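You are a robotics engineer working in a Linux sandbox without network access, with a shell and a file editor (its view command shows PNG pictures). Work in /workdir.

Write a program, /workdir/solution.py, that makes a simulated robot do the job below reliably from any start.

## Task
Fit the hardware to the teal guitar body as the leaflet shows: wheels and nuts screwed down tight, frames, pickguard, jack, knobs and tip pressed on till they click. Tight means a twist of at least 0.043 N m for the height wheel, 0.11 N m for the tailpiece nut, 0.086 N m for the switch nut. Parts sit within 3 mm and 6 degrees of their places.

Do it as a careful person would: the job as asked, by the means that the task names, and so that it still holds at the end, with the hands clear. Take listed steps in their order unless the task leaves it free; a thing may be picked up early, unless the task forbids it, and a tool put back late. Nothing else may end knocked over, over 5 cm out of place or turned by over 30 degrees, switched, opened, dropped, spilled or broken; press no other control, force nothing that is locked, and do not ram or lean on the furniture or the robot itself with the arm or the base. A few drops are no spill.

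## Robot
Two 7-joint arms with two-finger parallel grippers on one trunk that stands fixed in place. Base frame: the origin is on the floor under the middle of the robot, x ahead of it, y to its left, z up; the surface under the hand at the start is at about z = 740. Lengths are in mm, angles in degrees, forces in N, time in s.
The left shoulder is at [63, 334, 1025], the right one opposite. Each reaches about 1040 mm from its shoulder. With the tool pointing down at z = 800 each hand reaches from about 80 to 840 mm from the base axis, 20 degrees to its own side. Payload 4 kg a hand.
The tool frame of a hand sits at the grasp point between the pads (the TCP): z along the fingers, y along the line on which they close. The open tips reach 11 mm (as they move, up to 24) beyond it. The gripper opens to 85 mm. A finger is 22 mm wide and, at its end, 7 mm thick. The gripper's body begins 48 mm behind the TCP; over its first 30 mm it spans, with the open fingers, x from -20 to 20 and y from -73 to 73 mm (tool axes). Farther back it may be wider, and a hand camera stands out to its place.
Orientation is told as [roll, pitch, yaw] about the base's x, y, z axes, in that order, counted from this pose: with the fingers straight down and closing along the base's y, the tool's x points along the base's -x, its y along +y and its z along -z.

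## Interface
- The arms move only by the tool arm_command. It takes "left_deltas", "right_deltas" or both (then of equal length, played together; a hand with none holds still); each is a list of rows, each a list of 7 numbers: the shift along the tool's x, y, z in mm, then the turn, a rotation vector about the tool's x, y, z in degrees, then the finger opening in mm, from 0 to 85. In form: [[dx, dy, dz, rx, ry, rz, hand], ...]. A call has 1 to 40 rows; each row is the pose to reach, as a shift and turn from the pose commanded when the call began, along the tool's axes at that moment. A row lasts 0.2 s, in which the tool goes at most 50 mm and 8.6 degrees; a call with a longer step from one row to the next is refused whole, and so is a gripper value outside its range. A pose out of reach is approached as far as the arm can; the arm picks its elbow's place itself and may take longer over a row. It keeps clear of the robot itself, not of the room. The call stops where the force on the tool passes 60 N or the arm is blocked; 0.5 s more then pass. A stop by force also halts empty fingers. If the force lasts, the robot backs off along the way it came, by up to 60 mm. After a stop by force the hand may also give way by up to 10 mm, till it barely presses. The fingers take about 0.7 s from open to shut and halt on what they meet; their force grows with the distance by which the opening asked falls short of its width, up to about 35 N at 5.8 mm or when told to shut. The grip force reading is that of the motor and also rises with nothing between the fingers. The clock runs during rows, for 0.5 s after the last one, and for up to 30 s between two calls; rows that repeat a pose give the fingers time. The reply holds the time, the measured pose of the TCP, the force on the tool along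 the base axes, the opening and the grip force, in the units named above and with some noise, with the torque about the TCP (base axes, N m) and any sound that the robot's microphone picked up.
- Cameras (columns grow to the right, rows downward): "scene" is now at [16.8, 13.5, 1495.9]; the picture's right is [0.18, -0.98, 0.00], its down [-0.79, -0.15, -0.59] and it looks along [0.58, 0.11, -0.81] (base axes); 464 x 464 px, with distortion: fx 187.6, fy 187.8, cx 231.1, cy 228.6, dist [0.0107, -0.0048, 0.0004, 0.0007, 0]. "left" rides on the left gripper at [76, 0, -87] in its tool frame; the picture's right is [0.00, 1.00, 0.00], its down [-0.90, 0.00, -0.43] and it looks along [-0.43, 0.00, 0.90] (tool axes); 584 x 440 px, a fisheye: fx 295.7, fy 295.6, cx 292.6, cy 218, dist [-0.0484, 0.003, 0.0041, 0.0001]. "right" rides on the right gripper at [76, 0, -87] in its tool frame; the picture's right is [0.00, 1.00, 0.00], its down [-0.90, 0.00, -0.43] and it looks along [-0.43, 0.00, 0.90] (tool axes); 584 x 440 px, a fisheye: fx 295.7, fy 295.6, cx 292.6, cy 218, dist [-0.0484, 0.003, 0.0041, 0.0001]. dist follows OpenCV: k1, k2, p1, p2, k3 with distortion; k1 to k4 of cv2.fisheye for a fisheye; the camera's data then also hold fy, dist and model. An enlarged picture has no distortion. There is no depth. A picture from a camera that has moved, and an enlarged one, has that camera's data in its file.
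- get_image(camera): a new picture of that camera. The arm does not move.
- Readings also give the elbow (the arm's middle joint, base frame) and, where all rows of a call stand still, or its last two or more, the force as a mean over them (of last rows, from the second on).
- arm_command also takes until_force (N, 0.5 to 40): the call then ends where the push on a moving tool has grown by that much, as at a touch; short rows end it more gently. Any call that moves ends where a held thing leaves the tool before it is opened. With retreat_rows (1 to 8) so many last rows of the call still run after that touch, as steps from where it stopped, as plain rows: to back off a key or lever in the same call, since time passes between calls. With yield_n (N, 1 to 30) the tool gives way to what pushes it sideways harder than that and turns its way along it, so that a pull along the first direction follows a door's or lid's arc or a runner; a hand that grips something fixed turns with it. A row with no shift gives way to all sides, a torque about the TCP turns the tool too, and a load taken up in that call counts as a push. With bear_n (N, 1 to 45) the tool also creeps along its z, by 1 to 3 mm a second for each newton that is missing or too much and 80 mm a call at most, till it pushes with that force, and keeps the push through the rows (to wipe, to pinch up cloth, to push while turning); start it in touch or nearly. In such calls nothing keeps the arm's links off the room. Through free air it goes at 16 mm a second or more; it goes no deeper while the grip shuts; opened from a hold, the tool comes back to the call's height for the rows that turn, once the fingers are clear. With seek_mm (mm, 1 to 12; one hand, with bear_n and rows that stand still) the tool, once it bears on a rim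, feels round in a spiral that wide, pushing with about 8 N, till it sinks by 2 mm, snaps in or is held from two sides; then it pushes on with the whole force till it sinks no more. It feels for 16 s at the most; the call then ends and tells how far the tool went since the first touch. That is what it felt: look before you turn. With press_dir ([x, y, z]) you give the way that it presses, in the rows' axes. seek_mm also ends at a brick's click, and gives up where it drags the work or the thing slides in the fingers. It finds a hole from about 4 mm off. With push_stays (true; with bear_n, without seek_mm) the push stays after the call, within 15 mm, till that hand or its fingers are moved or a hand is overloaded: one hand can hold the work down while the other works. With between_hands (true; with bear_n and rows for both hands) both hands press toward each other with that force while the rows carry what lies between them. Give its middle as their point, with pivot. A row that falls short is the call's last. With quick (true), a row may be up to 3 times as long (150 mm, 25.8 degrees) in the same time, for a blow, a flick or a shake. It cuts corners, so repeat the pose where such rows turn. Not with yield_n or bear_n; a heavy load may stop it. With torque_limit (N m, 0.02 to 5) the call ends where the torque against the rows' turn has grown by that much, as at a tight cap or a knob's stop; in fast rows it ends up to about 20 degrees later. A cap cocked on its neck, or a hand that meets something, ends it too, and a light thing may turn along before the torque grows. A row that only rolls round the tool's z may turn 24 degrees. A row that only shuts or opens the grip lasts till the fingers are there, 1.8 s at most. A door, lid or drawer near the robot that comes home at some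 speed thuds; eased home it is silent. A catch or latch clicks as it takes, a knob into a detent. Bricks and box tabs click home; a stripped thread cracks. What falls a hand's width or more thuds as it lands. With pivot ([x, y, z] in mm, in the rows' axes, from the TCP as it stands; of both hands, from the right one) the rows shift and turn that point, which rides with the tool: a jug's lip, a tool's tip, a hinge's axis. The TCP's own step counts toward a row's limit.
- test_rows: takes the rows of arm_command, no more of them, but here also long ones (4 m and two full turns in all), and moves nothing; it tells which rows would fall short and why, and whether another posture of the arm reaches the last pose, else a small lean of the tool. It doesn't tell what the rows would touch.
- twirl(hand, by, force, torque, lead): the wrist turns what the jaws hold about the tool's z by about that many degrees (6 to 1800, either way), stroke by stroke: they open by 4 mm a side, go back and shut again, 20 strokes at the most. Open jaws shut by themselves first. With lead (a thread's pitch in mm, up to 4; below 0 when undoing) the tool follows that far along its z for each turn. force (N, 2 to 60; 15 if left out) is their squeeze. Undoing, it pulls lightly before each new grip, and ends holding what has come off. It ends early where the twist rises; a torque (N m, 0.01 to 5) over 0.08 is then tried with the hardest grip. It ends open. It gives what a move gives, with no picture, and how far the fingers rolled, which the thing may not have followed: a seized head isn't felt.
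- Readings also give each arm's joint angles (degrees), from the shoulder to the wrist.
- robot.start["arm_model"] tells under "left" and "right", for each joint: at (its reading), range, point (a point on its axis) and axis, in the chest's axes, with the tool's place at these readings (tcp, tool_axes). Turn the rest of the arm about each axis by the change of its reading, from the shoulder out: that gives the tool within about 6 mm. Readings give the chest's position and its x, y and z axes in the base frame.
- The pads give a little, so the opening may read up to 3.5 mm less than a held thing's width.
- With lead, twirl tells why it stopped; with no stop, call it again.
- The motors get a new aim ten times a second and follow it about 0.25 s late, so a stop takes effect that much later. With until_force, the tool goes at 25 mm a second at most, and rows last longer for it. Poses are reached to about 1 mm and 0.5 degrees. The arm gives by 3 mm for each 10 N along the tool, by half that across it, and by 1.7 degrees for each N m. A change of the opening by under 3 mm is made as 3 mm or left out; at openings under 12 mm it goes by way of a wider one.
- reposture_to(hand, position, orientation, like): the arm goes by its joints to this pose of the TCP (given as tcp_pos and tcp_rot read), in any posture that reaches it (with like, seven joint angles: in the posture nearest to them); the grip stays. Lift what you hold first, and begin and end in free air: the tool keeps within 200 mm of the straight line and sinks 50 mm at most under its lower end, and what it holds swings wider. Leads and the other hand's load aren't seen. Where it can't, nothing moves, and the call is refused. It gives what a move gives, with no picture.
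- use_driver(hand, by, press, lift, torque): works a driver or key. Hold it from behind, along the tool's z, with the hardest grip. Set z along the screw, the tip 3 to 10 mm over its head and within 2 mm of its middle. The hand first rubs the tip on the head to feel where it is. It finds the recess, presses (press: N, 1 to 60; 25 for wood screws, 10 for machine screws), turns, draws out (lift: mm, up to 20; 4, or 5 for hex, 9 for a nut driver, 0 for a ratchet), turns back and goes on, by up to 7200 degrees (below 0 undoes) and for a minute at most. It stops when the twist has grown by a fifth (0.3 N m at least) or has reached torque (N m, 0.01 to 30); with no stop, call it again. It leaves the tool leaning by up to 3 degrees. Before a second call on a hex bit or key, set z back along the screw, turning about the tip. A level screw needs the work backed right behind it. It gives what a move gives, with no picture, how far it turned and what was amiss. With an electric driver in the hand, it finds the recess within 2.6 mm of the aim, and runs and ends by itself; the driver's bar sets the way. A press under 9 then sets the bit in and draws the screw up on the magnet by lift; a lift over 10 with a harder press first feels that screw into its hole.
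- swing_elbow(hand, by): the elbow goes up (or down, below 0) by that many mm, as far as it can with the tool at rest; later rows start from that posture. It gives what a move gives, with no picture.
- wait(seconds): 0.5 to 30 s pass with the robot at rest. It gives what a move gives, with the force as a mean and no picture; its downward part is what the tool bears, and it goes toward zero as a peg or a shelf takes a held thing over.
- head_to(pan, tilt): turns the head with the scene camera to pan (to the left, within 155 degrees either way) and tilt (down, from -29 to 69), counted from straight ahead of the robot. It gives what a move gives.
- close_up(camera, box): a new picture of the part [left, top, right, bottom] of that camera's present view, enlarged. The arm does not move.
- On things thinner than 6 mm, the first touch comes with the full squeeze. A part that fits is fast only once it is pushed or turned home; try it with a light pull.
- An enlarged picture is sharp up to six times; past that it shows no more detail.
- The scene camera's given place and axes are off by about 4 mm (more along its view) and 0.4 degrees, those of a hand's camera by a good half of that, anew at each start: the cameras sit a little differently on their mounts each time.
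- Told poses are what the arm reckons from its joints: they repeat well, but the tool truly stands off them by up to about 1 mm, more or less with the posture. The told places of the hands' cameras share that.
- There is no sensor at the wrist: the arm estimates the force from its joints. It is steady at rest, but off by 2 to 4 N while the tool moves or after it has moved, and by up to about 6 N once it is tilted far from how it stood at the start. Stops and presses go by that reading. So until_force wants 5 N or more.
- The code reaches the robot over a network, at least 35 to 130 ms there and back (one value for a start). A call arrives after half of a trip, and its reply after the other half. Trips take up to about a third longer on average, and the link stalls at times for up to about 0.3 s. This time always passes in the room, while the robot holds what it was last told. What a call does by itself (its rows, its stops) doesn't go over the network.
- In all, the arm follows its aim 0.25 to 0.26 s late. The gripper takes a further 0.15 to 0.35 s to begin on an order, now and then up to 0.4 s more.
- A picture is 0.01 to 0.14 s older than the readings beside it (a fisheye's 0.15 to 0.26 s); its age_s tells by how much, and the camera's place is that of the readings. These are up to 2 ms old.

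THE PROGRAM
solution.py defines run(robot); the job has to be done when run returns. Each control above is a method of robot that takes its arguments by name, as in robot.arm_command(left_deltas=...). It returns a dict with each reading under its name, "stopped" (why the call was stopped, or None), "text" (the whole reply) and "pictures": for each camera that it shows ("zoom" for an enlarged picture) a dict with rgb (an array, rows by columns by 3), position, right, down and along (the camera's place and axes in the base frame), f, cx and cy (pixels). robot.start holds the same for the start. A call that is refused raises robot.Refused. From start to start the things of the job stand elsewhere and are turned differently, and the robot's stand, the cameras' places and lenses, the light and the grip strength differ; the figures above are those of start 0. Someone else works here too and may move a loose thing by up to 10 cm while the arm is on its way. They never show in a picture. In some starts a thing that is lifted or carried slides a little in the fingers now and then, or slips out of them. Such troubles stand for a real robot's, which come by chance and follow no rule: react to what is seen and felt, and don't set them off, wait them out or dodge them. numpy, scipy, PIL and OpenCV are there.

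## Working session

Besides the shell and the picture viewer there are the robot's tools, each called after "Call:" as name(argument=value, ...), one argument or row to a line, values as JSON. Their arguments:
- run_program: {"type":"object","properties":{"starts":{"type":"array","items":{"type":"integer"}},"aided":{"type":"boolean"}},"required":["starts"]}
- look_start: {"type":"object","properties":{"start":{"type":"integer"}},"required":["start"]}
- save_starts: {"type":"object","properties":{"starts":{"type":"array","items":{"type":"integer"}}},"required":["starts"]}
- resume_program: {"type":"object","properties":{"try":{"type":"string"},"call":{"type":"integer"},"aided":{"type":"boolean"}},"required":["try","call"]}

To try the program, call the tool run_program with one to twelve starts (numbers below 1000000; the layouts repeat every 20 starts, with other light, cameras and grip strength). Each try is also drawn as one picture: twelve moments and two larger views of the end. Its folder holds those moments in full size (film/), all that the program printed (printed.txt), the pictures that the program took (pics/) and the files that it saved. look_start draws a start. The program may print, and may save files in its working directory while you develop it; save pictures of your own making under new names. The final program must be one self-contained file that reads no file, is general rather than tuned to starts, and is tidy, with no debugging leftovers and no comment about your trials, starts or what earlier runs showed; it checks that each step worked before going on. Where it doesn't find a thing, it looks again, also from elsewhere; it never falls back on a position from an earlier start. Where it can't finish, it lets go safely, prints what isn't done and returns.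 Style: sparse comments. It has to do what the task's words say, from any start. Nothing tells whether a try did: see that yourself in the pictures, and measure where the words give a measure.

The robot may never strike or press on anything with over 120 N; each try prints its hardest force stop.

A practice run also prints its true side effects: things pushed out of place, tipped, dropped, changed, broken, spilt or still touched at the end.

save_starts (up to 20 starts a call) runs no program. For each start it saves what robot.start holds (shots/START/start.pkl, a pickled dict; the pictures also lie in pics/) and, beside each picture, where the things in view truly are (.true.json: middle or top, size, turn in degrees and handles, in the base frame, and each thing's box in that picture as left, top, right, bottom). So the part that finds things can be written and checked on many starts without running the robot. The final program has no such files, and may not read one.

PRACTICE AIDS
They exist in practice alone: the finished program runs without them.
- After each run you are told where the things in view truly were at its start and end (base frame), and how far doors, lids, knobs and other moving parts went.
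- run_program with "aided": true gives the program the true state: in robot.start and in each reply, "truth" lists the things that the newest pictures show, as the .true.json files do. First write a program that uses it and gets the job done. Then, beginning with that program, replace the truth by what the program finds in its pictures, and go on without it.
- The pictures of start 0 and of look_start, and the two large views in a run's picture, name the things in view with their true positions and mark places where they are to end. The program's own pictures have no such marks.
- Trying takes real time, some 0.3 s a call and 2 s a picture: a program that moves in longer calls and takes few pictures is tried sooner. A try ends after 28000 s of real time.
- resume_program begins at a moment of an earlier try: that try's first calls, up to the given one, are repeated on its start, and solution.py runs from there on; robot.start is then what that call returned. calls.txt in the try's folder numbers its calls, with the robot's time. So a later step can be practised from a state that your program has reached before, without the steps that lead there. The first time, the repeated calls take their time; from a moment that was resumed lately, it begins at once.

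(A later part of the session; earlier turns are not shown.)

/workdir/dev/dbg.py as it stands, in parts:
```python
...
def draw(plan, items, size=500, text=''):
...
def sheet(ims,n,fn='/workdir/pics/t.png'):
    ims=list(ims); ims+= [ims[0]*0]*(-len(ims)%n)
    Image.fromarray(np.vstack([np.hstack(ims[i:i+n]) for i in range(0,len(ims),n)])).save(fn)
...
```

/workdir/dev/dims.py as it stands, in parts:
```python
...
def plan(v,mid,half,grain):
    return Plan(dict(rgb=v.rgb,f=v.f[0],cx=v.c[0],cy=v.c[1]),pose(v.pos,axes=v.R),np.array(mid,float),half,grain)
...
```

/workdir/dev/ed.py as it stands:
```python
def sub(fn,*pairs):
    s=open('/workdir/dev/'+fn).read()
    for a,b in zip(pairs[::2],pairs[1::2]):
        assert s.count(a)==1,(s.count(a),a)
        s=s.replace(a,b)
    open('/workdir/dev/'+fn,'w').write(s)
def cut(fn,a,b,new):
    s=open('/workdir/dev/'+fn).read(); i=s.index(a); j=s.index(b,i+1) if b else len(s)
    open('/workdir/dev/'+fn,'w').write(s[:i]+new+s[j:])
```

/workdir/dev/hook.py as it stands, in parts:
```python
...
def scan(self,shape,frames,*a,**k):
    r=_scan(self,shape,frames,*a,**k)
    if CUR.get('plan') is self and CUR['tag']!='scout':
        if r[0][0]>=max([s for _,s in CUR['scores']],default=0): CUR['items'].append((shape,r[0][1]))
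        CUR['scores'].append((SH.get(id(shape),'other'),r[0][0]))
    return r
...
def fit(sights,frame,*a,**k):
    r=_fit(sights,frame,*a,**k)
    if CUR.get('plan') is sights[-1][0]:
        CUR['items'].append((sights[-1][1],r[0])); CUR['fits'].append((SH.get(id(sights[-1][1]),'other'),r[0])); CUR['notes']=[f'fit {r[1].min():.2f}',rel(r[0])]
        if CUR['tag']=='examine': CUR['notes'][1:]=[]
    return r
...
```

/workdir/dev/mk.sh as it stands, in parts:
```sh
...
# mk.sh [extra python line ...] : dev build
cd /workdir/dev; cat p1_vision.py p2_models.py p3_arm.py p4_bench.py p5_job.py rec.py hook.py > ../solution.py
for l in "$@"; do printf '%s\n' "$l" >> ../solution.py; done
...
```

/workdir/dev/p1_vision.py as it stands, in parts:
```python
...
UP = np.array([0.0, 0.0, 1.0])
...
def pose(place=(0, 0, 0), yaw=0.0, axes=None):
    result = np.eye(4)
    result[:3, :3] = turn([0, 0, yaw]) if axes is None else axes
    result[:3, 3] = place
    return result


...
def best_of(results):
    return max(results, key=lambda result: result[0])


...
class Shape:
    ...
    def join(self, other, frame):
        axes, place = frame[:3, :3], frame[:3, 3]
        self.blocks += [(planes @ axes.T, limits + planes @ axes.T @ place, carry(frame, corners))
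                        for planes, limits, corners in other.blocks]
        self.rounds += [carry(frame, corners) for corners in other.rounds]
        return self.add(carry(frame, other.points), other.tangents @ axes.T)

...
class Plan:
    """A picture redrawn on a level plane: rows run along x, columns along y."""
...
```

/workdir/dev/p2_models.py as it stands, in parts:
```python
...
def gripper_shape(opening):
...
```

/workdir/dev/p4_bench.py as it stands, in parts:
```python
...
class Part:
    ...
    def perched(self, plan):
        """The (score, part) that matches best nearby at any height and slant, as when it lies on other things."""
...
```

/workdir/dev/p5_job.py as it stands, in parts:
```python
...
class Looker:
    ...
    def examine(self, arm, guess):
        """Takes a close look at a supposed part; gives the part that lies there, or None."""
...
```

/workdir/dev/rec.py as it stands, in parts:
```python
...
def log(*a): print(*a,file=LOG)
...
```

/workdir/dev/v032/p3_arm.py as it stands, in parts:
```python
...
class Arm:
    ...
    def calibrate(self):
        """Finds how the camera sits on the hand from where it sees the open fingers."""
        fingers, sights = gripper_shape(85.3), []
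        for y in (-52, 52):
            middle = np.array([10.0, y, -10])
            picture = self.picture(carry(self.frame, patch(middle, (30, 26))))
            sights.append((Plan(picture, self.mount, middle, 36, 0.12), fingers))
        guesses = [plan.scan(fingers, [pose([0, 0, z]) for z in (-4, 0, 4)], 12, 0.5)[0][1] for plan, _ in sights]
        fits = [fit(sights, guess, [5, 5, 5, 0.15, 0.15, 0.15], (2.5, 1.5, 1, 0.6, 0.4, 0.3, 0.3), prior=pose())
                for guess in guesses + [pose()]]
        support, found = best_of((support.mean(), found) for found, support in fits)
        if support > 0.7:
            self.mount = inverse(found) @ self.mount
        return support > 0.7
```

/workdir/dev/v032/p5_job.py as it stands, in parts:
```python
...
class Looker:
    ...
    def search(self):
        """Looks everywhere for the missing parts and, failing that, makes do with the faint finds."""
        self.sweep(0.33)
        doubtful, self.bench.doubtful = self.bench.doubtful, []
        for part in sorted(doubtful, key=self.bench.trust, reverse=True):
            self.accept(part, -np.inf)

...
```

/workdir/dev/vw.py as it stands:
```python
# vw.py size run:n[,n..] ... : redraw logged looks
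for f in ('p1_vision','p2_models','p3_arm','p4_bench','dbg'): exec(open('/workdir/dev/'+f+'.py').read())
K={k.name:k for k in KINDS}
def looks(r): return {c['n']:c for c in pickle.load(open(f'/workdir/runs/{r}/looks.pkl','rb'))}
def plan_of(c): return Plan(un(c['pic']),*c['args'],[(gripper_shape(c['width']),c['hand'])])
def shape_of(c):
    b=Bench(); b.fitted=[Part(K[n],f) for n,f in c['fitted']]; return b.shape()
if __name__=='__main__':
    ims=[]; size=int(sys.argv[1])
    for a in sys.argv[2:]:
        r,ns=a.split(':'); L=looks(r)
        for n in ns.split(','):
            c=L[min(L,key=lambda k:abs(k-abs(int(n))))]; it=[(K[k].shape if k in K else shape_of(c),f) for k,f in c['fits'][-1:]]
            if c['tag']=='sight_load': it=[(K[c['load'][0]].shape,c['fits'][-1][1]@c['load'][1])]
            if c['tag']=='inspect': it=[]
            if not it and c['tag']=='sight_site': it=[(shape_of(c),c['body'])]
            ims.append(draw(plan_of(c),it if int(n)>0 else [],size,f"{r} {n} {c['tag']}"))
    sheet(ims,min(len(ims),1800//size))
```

```bash
cd /workdir/dev; cat > th.py <<'E'
# th.py RUN: grips of thin parts off their stands
import re,glob,sys
for d in sorted(glob.glob(f'/workdir/runs/{sys.argv[1]}*')):
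    L=open(d+'/log.txt').read().split('\n'); out=[]
    for i,l in enumerate(L):
        if 'EXAM' in l: ex=l
        if re.search(r' 2r w0 >',l) and 'until_force=9' in L[i-1] and re.search('-> (switch ring|pickguard|control plate)',ex):
            z=float(re.findall(r'[-\d.]+',ex.split('->')[1])[2])
            if abs(z-752)<.5: continue
            g=lambda l:[float(x) for x in re.findall(r'[-\d.]+',l.split('>')[1])[:12]]
            a,b=g(L[i-1]),g(l)
            out.append(f"{ex.split('-> ')[1].split('[')[0][-4:]}{z:.0f} dz{a[2]-z:.1f}>{b[2]-z:.1f} F{a[8]:.0f}>{b[8]:.0f} t{max(abs(b[3]),abs(b[4])):.0f} w{b[10]:.0f}")
    print(d[-3:],' | '.join(out[:7]))
E
python3 th.py 034
```

```text
141 uard747 dz19.7>27.8 F3>2 t15 w0 | uard740 dz19.1>20.0 F0>2 t0 w56 | late787 dz23.3>23.6 F2>1 t0 w32
142 uard771 dz23.0>23.2 F1>1 t30 w56 | uard798 dz15.2>22.6 F0>10 t17 w17 | uard798 dz17.7>25.0 F-0>14 t19 w19 | uard799 dz16.8>27.4 F1>21 t13 w28 | uard797 dz16.7>22.9 F1>12 t14 w0
143 ring794 dz21.2>22.8 F3>5 t16 w0 | ring792 dz21.4>28.2 F4>14 t20 w10
144 uard799 dz17.8>18.0 F0>-0 t0 w50 | ring740 dz22.4>25.7 F-1>4 t0 w0 | ring740 dz27.2>25.6 F5>5 t0 w0 | ring740 dz22.4>25.6 F1>5 t0 w0 | ring740 dz22.4>25.5 F-2>2 t0 w0
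145 uard766 dz22.6>22.9 F0>0 t24 w56 | ring787 dz22.4>25.6 F1>4 t0 w0 | ring787 dz21.9>25.6 F-1>4 t0 w0 | ring787 dz22.4>25.6 F0>4 t0 w0 | ring787 dz22.2>25.6 F-2>3 t0 w0
146 late746 dz20.6>20.9 F3>1 t4 w32 | ring740 dz22.7>26.8 F1>5 t0 w0 | ring740 dz22.9>26.7 F1>6 t0 w0 | ring740 dz22.7>24.2 F2>2 t0 w33
147 late748 dz22.4>15.9 F7>-1 t26 w0 | late740 dz22.8>25.3 F0>4 t0 w0 | late740 dz22.4>22.8 F1>0 t0 w32 | ring740 dz24.1>25.9 F4>5 t0 w0 | ring740 dz22.0>25.7 F1>6 t0 w0 | ring740 dz22.5>25.6 F1>5 t0 w0 | ring740 dz22.5>25.7 F1>6 t0 w0
148 late748 dz20.8>21.6 F2>1 t3 w32 | ring740 dz24.4>25.5 F3>5 t0 w0 | ring740 dz22.0>25.6 F-1>4 t0 w0 | ring740 dz24.9>25.9 F4>4 t3 w0 | ring740 dz24.5>25.6 F3>5 t0 w0 | ring740 dz22.0>25.8 F1>5 t0 w0
149 uard762 dz16.9>17.4 F2>2 t1 w0 | uard759 dz16.9>20.3 F2>1 t1 w0 | uard760 dz16.5>19.1 F1>5 t2 w0 | late787 dz22.7>23.7 F1>2 t0 w32 | ring751 dz20.7>21.0 F2>2 t10 w0
150 uard772 dz8.5>8.8 F1>1 t22 w52 | late740 dz22.4>24.0 F1>2 t0 w32
```

```bash
cd /workdir/dev; cat > fl.py <<'E'
# fl.py RUN [kind]: one line per step with a drop/slip; -> for skipped ones prints first scout look
import re,glob,sys,collections
ok=collections.Counter(); bad=collections.Counter(); V=[]
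AB={'not where':'?','did not close':'shut','met something':'met','not found':'lost','no hand':'nohand','no room':'noroom','did not slide':'noslide','dropped':'DROP','slipped':'SLIP','fell short':'short','did not click':'noclick','left its':'left','not seen':'unseen','no free way':'noway'}
for d in sorted(glob.glob(f'/workdir/runs/{sys.argv[1]}*')):
    for blk in open(d+'/log.txt').read().split('> complete ')[1:]:
        kind=blk.split('@')[0]; ev=[]; n=0; sc=None
        for l in blk.split('\n'):
            m=re.match(r'  #(\d+)',l)
            if m: n=int(m[1])
            if l.startswith('!!'): ev.append(next((v for k,v in AB.items() if k in l),l[:40])+f'#{n}')
            if l.startswith('> sweep'): ev.append('SW')
            if l.startswith('> lay'): ev.append('lay')
            if l.startswith('> resume'): ev.append('RES')
            if l.startswith('> scout') and sc is None: sc=n+2
        if 'SKIPPED' in blk: bad[kind]+=1
        elif 'DROP' in blk or 'slipped' in blk: ok[kind]+=1
        if ('SKIPPED' in blk) != ('ok' in sys.argv) and len(ev)>2*('ok' in sys.argv): print(d[-3:],kind,' '.join(ev)); V.append(f"{d.split('/')[-1]}:-{sc}")
print({k:(ok[k],bad[k]) for k in ok|bad}); open('/tmp/v.txt','w').write('\n'.join(V))
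E
python3 fl.py 034; python3 vw.py 300 $(cat /tmp/v.txt | grep -v None)
```

```text
141 bridge DROP#185 SW ?#231 SW SW SW SW lost#356
141 tailpiece nut DROP#414 ?#430 met#452 ?#459 ?#475 ?#480
142 height wheel DROP#159 SW ?#229 ?#247 noroom#267 noroom#268 noroom#268 lay
142 pickguard DROP#520 SLIP#587 shut#606 shut#625 shut#644 SW shut#687
143 pickup frame ?#626 DROP#648 ?#663 SW SLIP#694 noroom#716 noroom#717 lay
143 switch ring DROP#1044 ?#1059 shut#1067 ?#1084 ?#1088 SW shut#1142
143 switch tip DROP#1197 SW SW short#1246 SW SW lost#1334
144 switch ring DROP#937 shut#958 shut#979 shut#1004 shut#1025 SW shut#1059
145 tailpiece nut ?#281 ?#287 SW ?#357 SW ?#425 ?#440 SW ?#501
145 jack DROP#730 ?#742 ?#745 SW ?#812 SW ?#872 SW ?#937
145 switch ring DROP#1203 shut#1221 shut#1239 shut#1258 SW shut#1311 SW lost#1356
146 pickup frame ?#515 SW ?#561 SW ?#603 SW ?#646 SW ?#685 SW ?#727
146 switch tip DROP#1198 noclick#1262 RES noclick#1277 RES noclick#1292 RES noclick#1307 RES noclick#1322
147 tailpiece nut lay SLIP#301 ?#317 DROP#327 SW SW SW nohand#442
147 switch ring DROP#992 shut#1011 met#1031 shut#1041 shut#1063 shut#1084
148 bridge DROP#213 SW SW SW SW nohand#346
148 knob DROP#964 ?#979 ?#982 SW ?#1052 SW ?#1120 SW ?#1188
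148 switch ring DROP#1433 shut#1453 shut#1475 shut#1496 SW shut#1556 SW shut#1611
149 tailpiece DROP#127 SW ?#174 SW ?#229 SW ?#290 SW shut#357 SW lost#413
149 pickguard ?#795 ?#811 shut#820 SW shut#881 SW shut#938 ?#955
149 pickup frame ?#1025 ?#1043 ?#1048 shut#1057 SW SW lost#1143
149 jack ?#1150 ?#1170 ?#1187 SW ?#1229 SW lay DROP#1263 SW ?#1321
149 switch ring DROP#1538 ?#1554 shut#1563 SW ?#1621 SW shut#1681 SW lost#1723
149 switch tip ?#1795 DROP#1806 SW SW SW SW lost#2005
150 tailpiece DROP#104 ?#121 met#129 ?#136 SW ?#193 SW ?#256
150 height wheel SW SW ?#409 SW SW ?#519 SW ?#585
150 pickup DROP#756 ?#773 ?#779 ?#785 SW ?#846 SW nohand#898
150 jack DROP#1011 SW SW shut#1094 SW ?#1153 ?#1169 ?#1185
{'tailpiece': (5, 2), 'tailpiece nut': (13, 3), 'pickup': (15, 1), 'pickguard': (6, 2), 'pickup frame': (11, 3), 'jack': (6, 3), 'control plate': (8, 0), 'knob': (26, 1), 'switch ring': (3, 6), 'switch tip': (2, 3), 'height wheel': (13, 2), 'bridge': (6, 2), 'switch nut': (4, 0)}
```

View /workdir/pics/t.png

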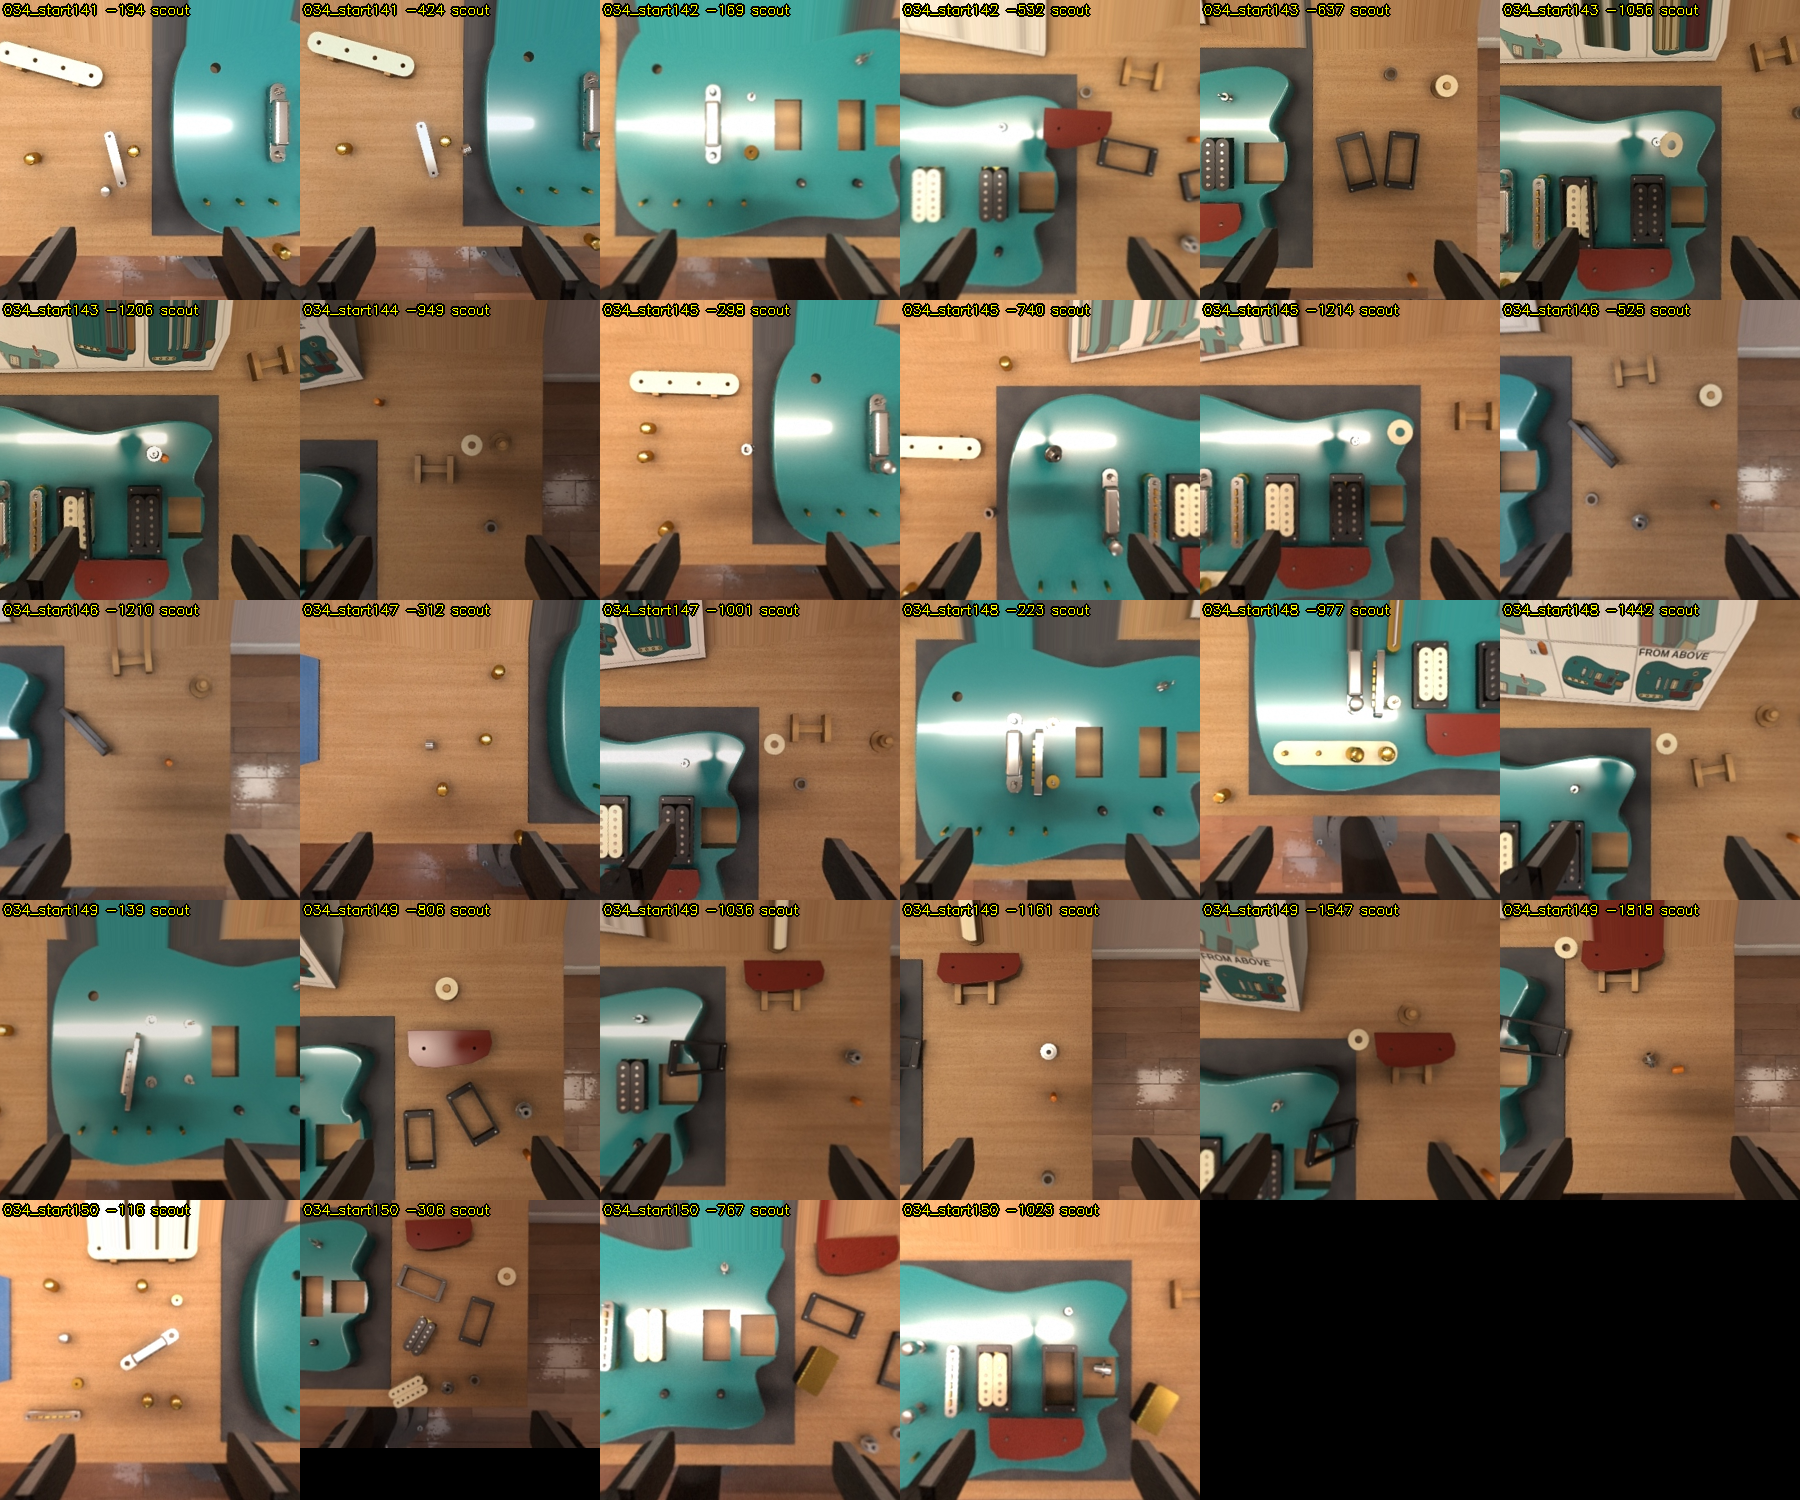

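```bash
cd /workdir/dev; cat > ex.sh <<'E'
#!/bin/sh
# ex.sh run a b : examine results and events between calls
awk -v a=$2 -v b=$3 '/^  #/{n=substr($1,2)+0} (n>=a&&n<=b)' /workdir/runs/$1/log.txt | grep -E '^(!!|DROP|> (pick|lay|set_down))|EXAM.*-> [a-z]|LOOK.*examine.*fit' | sed -E 's/  */ /g; s/\[[0-9]+s\]//; s/ [a-z ]*@\([^)]*\) *$//; s/EXAM.*->/=/; s/tone \[[^]]*\] //; s/ LOOK//; s/examine //; s/Setback//;s/ where it had been seen//' | cut -c1-${4:-90} | tr '\n' '~' | sed 's/~ =/ =/g' | tr '~' '\n'
E
chmod +x ex.sh; ./ex.sh 034_start149 790 821; echo; ./ex.sh 034_start150 100 137; echo; ./ex.sh 034_start148 960 983; echo; ./ex.sh 034_start149 1144 1188; echo;  ./ex.sh 034_start143 620 645; python3 vw.py 300 034_start149:796,807,812,1151,1171 034_start150:122,137 034_start148:975,980 034_start143:627 034_start142:167 034_start145:743
```

```text
!! pick ('the pickguard was not')
 807 picrd:0.85 picrd:0.85 fit 0.72 trust 0.76 nov 0.10 slant 2 = pickguard[ 623. -213.6 758.8]
> pick right pickguard[ 623. -213.6 758.8]
 812 picrd:0.83 picrd:0.83 fit 0.44 trust 0.62 nov 0.12 slant 1 = pickguard[ 625.4 -208.5 761.3]
!! pick ('the pickguard was not')
> pick right pickguard[ 625.4 -208.5 761.3]
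 817 picrd:0.82 picrd:0.82 fit 0.51 trust 0.53 nov 0.11 slant 1 = pickguard[ 625.7 -208.5 761.5]
!! pick ('the fingers did not close on the pickguard')

DROP tailpiece[522. 358.9 751.7] rel [-29. 326. -35.]
!! pick ('dropped')
 117 taice:0.77 taice:0.77 fit 0.48 trust 0.69 nov 0.09 slant 17 = tailpiece[520.9 357.9 743.1]
> pick left tailpiece[520.9 357.9 743.1]
 122 taice:0.73 taice:0.73 fit 0.37 trust 0.58 nov 0.14 slant 10 = tailpiece[517.1 359.7 732.7]
!! pick ('the tailpiece was not')
> pick left tailpiece[517.1 359.7 732.7]
 127 taice:0.73 taice:0.73 fit 0.24 trust 0.42 nov 0.09 slant 8 = tailpiece[517.6 362.3 730.8]
!! pick ('the fingers met something beside the tailpiece')
> pick left tailpiece[517.6 362.3 730.8]
 137 taice:0.80 taice:0.80 fit 0.36 trust 0.47 nov 0.18 slant 15 = tailpiece[521.4 356.1 732. ]
!! pick ('the tailpiece was not')

DROP knob[445.9 85.2 824.1] rel [-102. 53. 37.]
!! insert ('dropped')
 976 knoob:0.75 knoob:0.74 fit 0.11 trust 0.66 nov 0.94 slant 0 = knob[443.9 80.8 789. ]
> pick left knob[443.9 80.8 789. ]
 980 knoob:0.62 swiut:0.62 fit 0.21 trust 0.67 nov 1.00 slant 180 = knob[446.1 84.4 807.3]/180/-0
!! pick ('the knob was not')
> pick left knob[446.1 84.4 807.3]/180/-0
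 983 knoob:0.62 taiut:0.47 fit 0.15 trust 0.38 nov 0.74 slant 90 = knob[435.6 90.2 798.4]/90/94
!! pick ('the knob was not')

> pick right jack[ 531.6 -325.8 740. ]
 1151 heiel:0.73 jacck:0.70 fit 0.60 trust 0.77 nov 0.68 slant 0 = height wheel[ 524.2 -320.6 740. ]
!! pick ('the jack was not')
 1162 taiut:0.36 jacck:0.36 fit 0.06 trust 0.46 nov 1.00 slant 64 = jack[ 627.6 -251.7 746.1]/63.5/-178
 1163 jacck:0.38 heiel:0.37 fit 0.05 trust 0.49 nov 1.00 slant 64 = jack[ 623.2 -211.2 746.1]/63.5/-178
 1164 jacck:0.36 jacck:0.35 fit 0.10 trust 0.47 nov 1.00 slant 63 = jack[ 616. -222.5 746.1]/63.5/105
 1165 jacck:0.35 jacck:0.35 fit 0.06 trust 0.46 nov 1.00 slant 116 = jack[ 653.3 -252.8 756.5]/116/-69
 1166 jacck:0.87 jacck:0.87 fit 0.41 trust 0.60 nov 0.20 slant 0 = jack[ 528.9 -324.7 740. ]
> pick right jack[ 528.9 -324.7 740. ]
 1171 heiel:0.75 jacck:0.66 fit 0.59 trust 0.60 nov 0.26 slant 0 = height wheel[ 529.3 -326.2 740. ]
!! pick ('the jack was not')
 1183 jacck:0.39 swiip:0.37 fit 0.10 trust 0.53 nov 1.00 slant 64 = jack[ 623.3 -211.2 746.1]/63.5/-178
> pick right jack[ 623.3 -211.2 746.1]/63.5/-178
 1188 jacck:0.22 jacck:0.22 fit 0.13 trust 0.45 nov 1.00 slant 64 = jack[ 640.7 -201.6 746.1]/63.5/-90
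!! pick ('the jack was not')

> pick right pickup frame[ 461.4 -232.7 740. ]
!! pick ('the pickup frame was not')
 638 picme:0.80 picme:0.80 fit 0.68 trust 0.79 nov 0.79 slant 0 = pickup frame[ 442.3 -243.4 740. ]
> pick left pickup frame[ 442.3 -243.4 740. ]
 643 picme:0.80 picme:0.80 fit 0.76 trust 0.83 nov 0.79 slant 0 = pickup frame[ 442.4 -243.5 740. ]
```

View /workdir/pics/t.png

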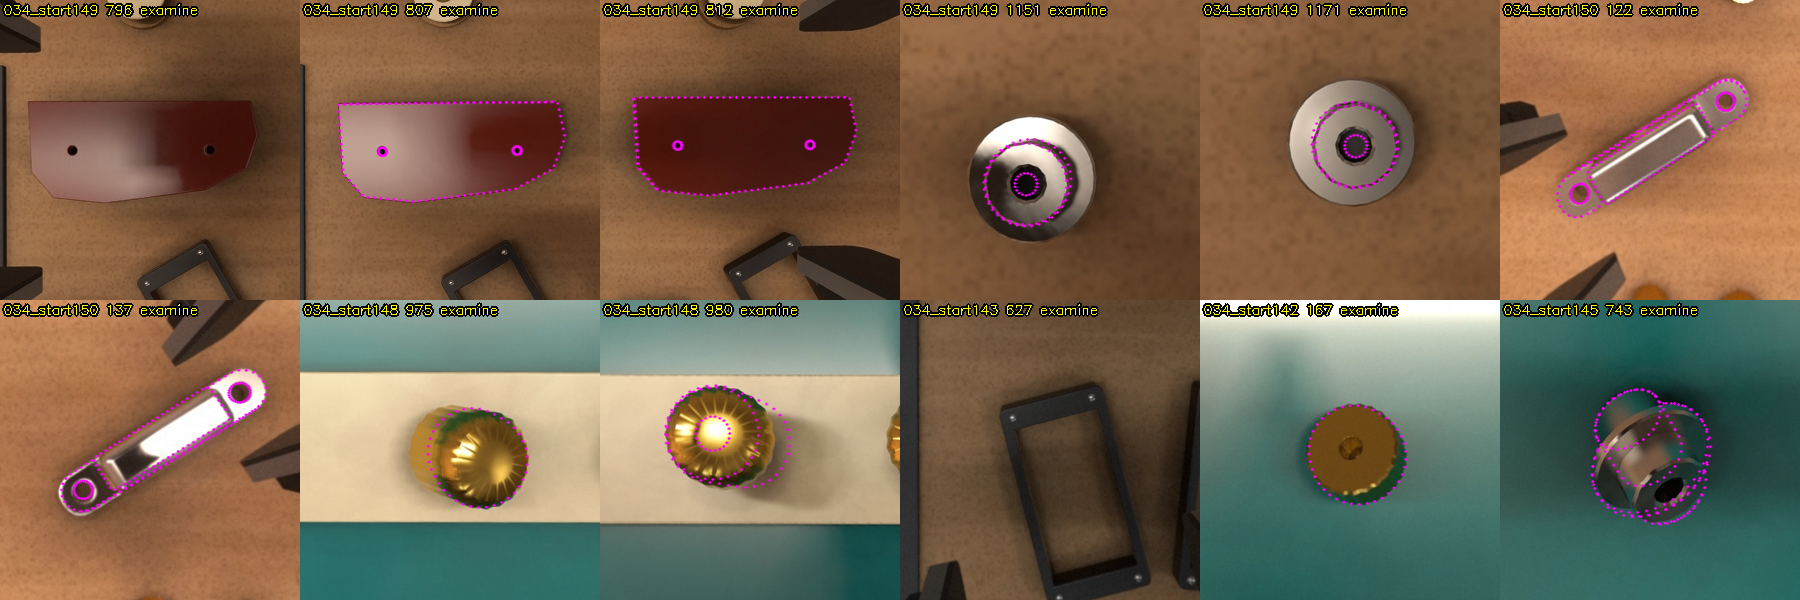

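```bash
cd /workdir/dev
grep -h "calibrate" ../runs/034_start149/log.txt | cut -c1-130; grep "calibrate.*fit" ../runs/03[0-4]*/log.txt ../runs/02[678]*/log.txt | python3 -c "
import sys,re,numpy as np
R=[(l.split('/')[2],[float(x) for x in re.findall(r'-?\d+\.\d*',l.split('fit')[1])]) for l in sys.stdin]
A=np.array([r[1] for r in R]); print(len(A)); print(np.percentile(A,[0,5,50,95,100],axis=0).round(2))
for r in R:
    if np.abs(r[1][1:4]).max()>5: print(r)
"
```

```text
  LOOK 14 calibrate 
  LOOK 15 calibrate other:0.69 fit 0.44 [0.32 0.13 2.46] [ 0.15 -0.   -0.15]
  LOOK 19 calibrate 
  LOOK 20 calibrate other:0.61 fit 0.08 [1.43 0.06 0.24] [ 0.01 -0.   -0.  ]
  LOOK 23 calibrate 
  LOOK 24 calibrate other:0.58 fit 0.06 [1.44 0.07 0.17] [ 0. -0.  0.]
  LOOK 27 calibrate 
  LOOK 28 calibrate other:0.53 fit 0.08 [ 0.86 -0.36 -0.71] [-0.  0. -0.]
  LOOK 31 calibrate 
  LOOK 32 calibrate other:0.65 fit 0.08 [ 1.04 -0.22 -0.45] [-0.    0.    0.01]
104
[[ 0.   -3.29 -1.86 -5.21 -0.09 -0.02 -0.15]
 [ 0.08 -1.78 -1.35 -3.05 -0.06 -0.02 -0.08]
 [ 0.5  -0.33 -0.03  0.2   0.    0.   -0.01]
 [ 0.94  1.46  1.1   3.67  0.06  0.01  0.07]
 [ 0.97  2.05  1.81  5.97  0.15  0.01  0.11]]
('030_start113', [0.85, 0.52, -1.49, -5.21, 0.03, 0.01, -0.03])
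('026_start104', [0.43, -1.53, 0.18, 5.97, 0.0, -0.0, -0.0])
```

```bash
cd /workdir/dev; cat > ca.py <<'E'
# ca.py runs: redo calibrations
exec(open('vw.py').read().split("if __name__")[0])
ims=[]
for r in sys.argv[1:]:
  for d in sorted(glob.glob(f'/workdir/runs/{r}*')):
    d=d.split('/')[-1]; C=[c for c in looks(d).values() if c['tag']=='calibrate']; out=[]
    for a,b in zip(C[::2],C[1::2]):
        fingers=gripper_shape(85.3); sights=[(Plan(un(c['pic']),*c['args']),fingers) for c in (a,b)]
        guesses=[plan.scan(fingers,[pose([0,0,z]) for z in (-4,0,4)],12,0.5)[0][1] for plan,_ in sights]
        fits=[fit(sights,g,[5,5,5,.15,.15,.15],(2.5,1.5,1,.6,.4,.3,.3),prior=pose()) for g in guesses+[pose()]]
        s,f=best_of((s.mean(),f) for f,s in fits); out.append(f'{s:.2f}{f[:3,3].round(1)}')
        if s<.75 and len(ims)<4: ims+=[draw(p,[(fingers,f)],450,d) for p,_ in sights]
    if len(out)>2 or min(out)<'0.85': print(d,*out)
if ims: sheet(ims,4)
E
python3 ca.py 034 032 030 028 027 026
```

```text
034_start142 0.85[ 1.   0.5 -1.4] 0.81[-3.2  0.9  2. ]
034_start143 0.86[-1.7  1.6 -1.5] 0.84[ 0.2  1.1 -1.1]
034_start144 0.85[-2.4 -1.8  3.2] 0.84[0.4 0.1 3.2]
034_start145 0.84[ 2.1  1.2 -1.8] 0.87[ 2.1 -1.6 -4.5]
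034_start146 0.82[ 2.1  0.7 -2.6] 0.81[-1.  -1.2  3.7]
034_start147 0.83[-1.4 -1.1 -0.7] 0.85[-1.   1.6  1.6]
034_start148 0.80[-2.7 -0.5  0.6] 0.85[-1.7  3.6  1.3]
034_start149 0.75[0.3 0.1 2.3] 0.48[-0.1  4.   5.7] 0.44[1.4 1.4 3.3] 0.49[-0.1  3.9  5.4] 0.49[1.  4.8 3.9]
034_start150 0.84[-1.9  1.3  1.4] 0.80[-0.9  1.9  2.2]
032_start118 0.87[-2.2  2.6  2.8] 0.82[-0.3 -0.9  0.7]
032_start120 0.86[ 0.7 -0.8 -3.6] 0.84[-1.4  0.9  2.7]
032_start122 0.83[-1.5  1.   4. ] 0.88[-1.5  1.1 -0.9]
032_start123 0.87[-2.4 -0.8 -0.5] 0.80[-1.5 -0.   3.6]
032_start125 0.87[ 0.2  0.1 -1.4] 0.84[ 1.3 -2.  -1.5]
032_start126 0.83[ 0.2 -1.3  1.9] 0.79[-0.6 -2.4  6.2]
032_start127 0.86[ 1.1 -0.1 -3.1] 0.79[-0.2 -0.4  1.9]
032_start129 0.86[ 1.  -0.3 -3.3] 0.84[-0.8 -0.9  3.7]
032_start130 0.80[ 1.6 -1.7  1.2] 0.86[ 0.9  0.9 -1. ]
032_start131 0.85[-3.3  2.9 -0.1] 0.81[-0.8  1.2  4.6]
032_start132 0.88[-1.7  2.7 -1.6] 0.84[-0.2 -1.7  3. ]
030_start113 0.85[ 0.5 -1.5 -5.2] 0.84[-4.   1.4  4.9]
030_start115 0.86[ 0.3 -0.2  1.4] 0.84[ 2.8  2.3 -1.8]
030_start116 0.83[-0.9 -2.7  0.3] 0.82[-0.7  0.8 -0.3]
030_start118 0.87[-2.2  2.6  2.8] 0.82[-0.3 -0.9  0.7]
030_start121 0.84[-0.6  0.2 -1.7] 0.85[-2.1  1.   5.6]
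030_start123 0.87[-2.4 -0.8 -0.6] 0.80[-1.5 -0.   3.6]
030_start8 0.86[ 1.  -1.1  0.8] 0.77[ 1.2 -0.2  2.5]Traceback (most recent call last):
  File "/workdir/dev/ca.py", line 13, in <module>
    if len(out)>2 or min(out)<'0.85': print(d,*out)
                     ~~~^^^^^
ValueError: min() iterable argument is empty
```

View /workdir/pics/t.png

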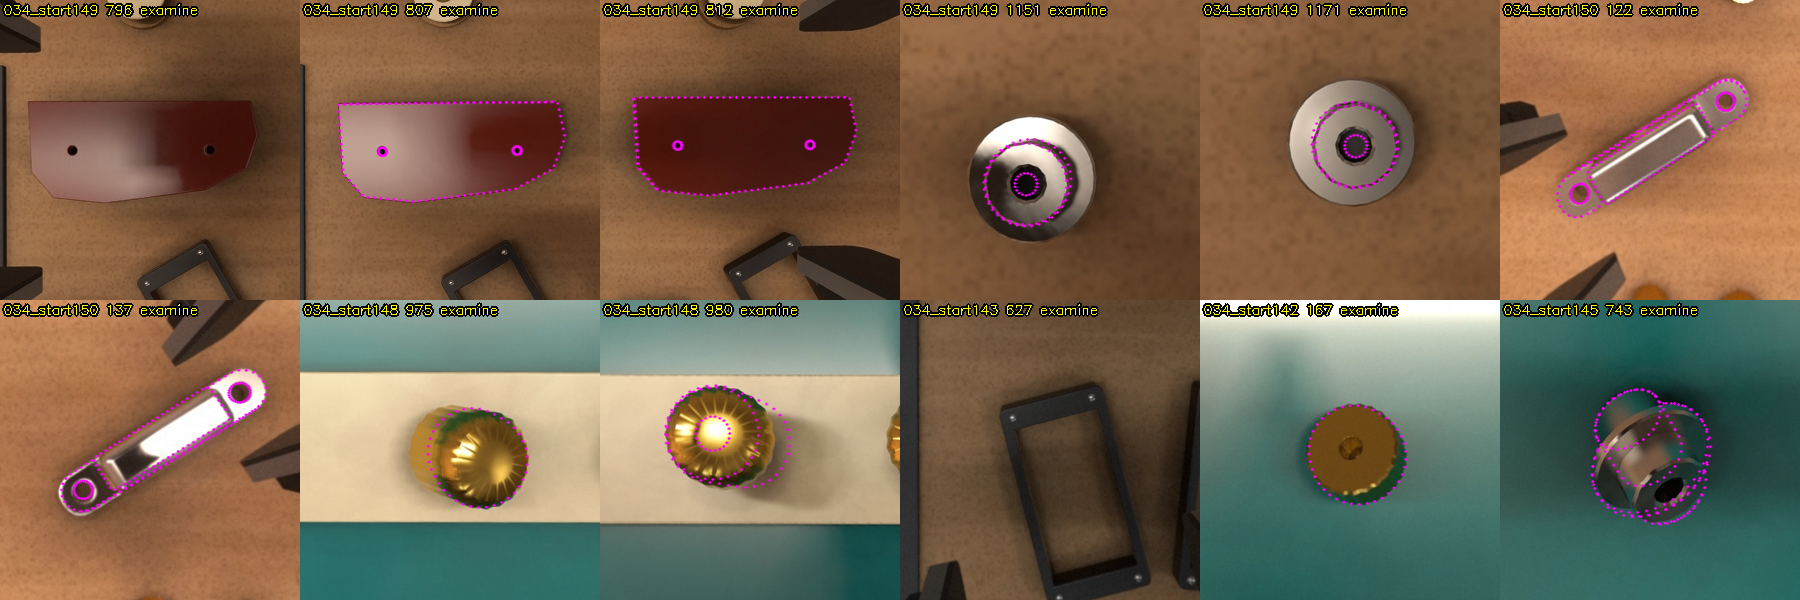

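```bash
cd /workdir/dev; python3 - <<'E'
exec(open('ed.py').read())
sub('ca.py',"guesses=[plan.scan(fingers,[pose([0,0,z]) for z in (-4,0,4)],12,0.5)[0][1] for plan,_ in sights]","guesses=[plan.scan(fingers,[pose([0,0,z])],12,0.5)[0][1] for plan,_ in sights for z in range(-14,15,2)]",
"if s<.75 and","if s<.8 and","min(out)<'0.85'","min(out,default='1')<'0.80'")
sub('p3_arm.py',"""        guesses = [plan.scan(fingers, [pose([0, 0, z]) for z in (-4, 0, 4)], 12, 0.5)[0][1] for plan, _ in sights]
""","""        guesses = [plan.scan(fingers, [pose(z * UP)], 12, 0.5)[0][1] for plan, _ in sights for z in range(-14, 15, 2)]
""","for guess in guesses + [pose()]]","for guess in guesses]")
E
time python3 ca.py 034_start149 034_start14[01] 032_start12[67] 030_start8 026_start104
```

```text
034_start149 0.75[0.3 0.1 2.3] 0.82[-1.2  3.1  7.1] 0.78[-1.2  3.2  7.4] 0.84[-1.2  3.1  7.2] 0.84[-1.3  3.1  7. ]
032_start126 0.83[ 0.2 -1.3  1.9] 0.79[-0.6 -2.4  6.2]
032_start127 0.86[ 1.1 -0.1 -3.1] 0.79[-0.2 -0.4  1.9]
030_start8 0.86[ 1.  -1.1  0.8] 0.78[ 1.2 -0.2  2.5]
026_start104 0.86[-1.4 -0.4  2.5] 0.83[ 2.1 -2.3  0.8] 0.85[ 2.2 -2.2  0.8]
real	0m10.895s
user	0m10.740s
sys	0m0.388s
```

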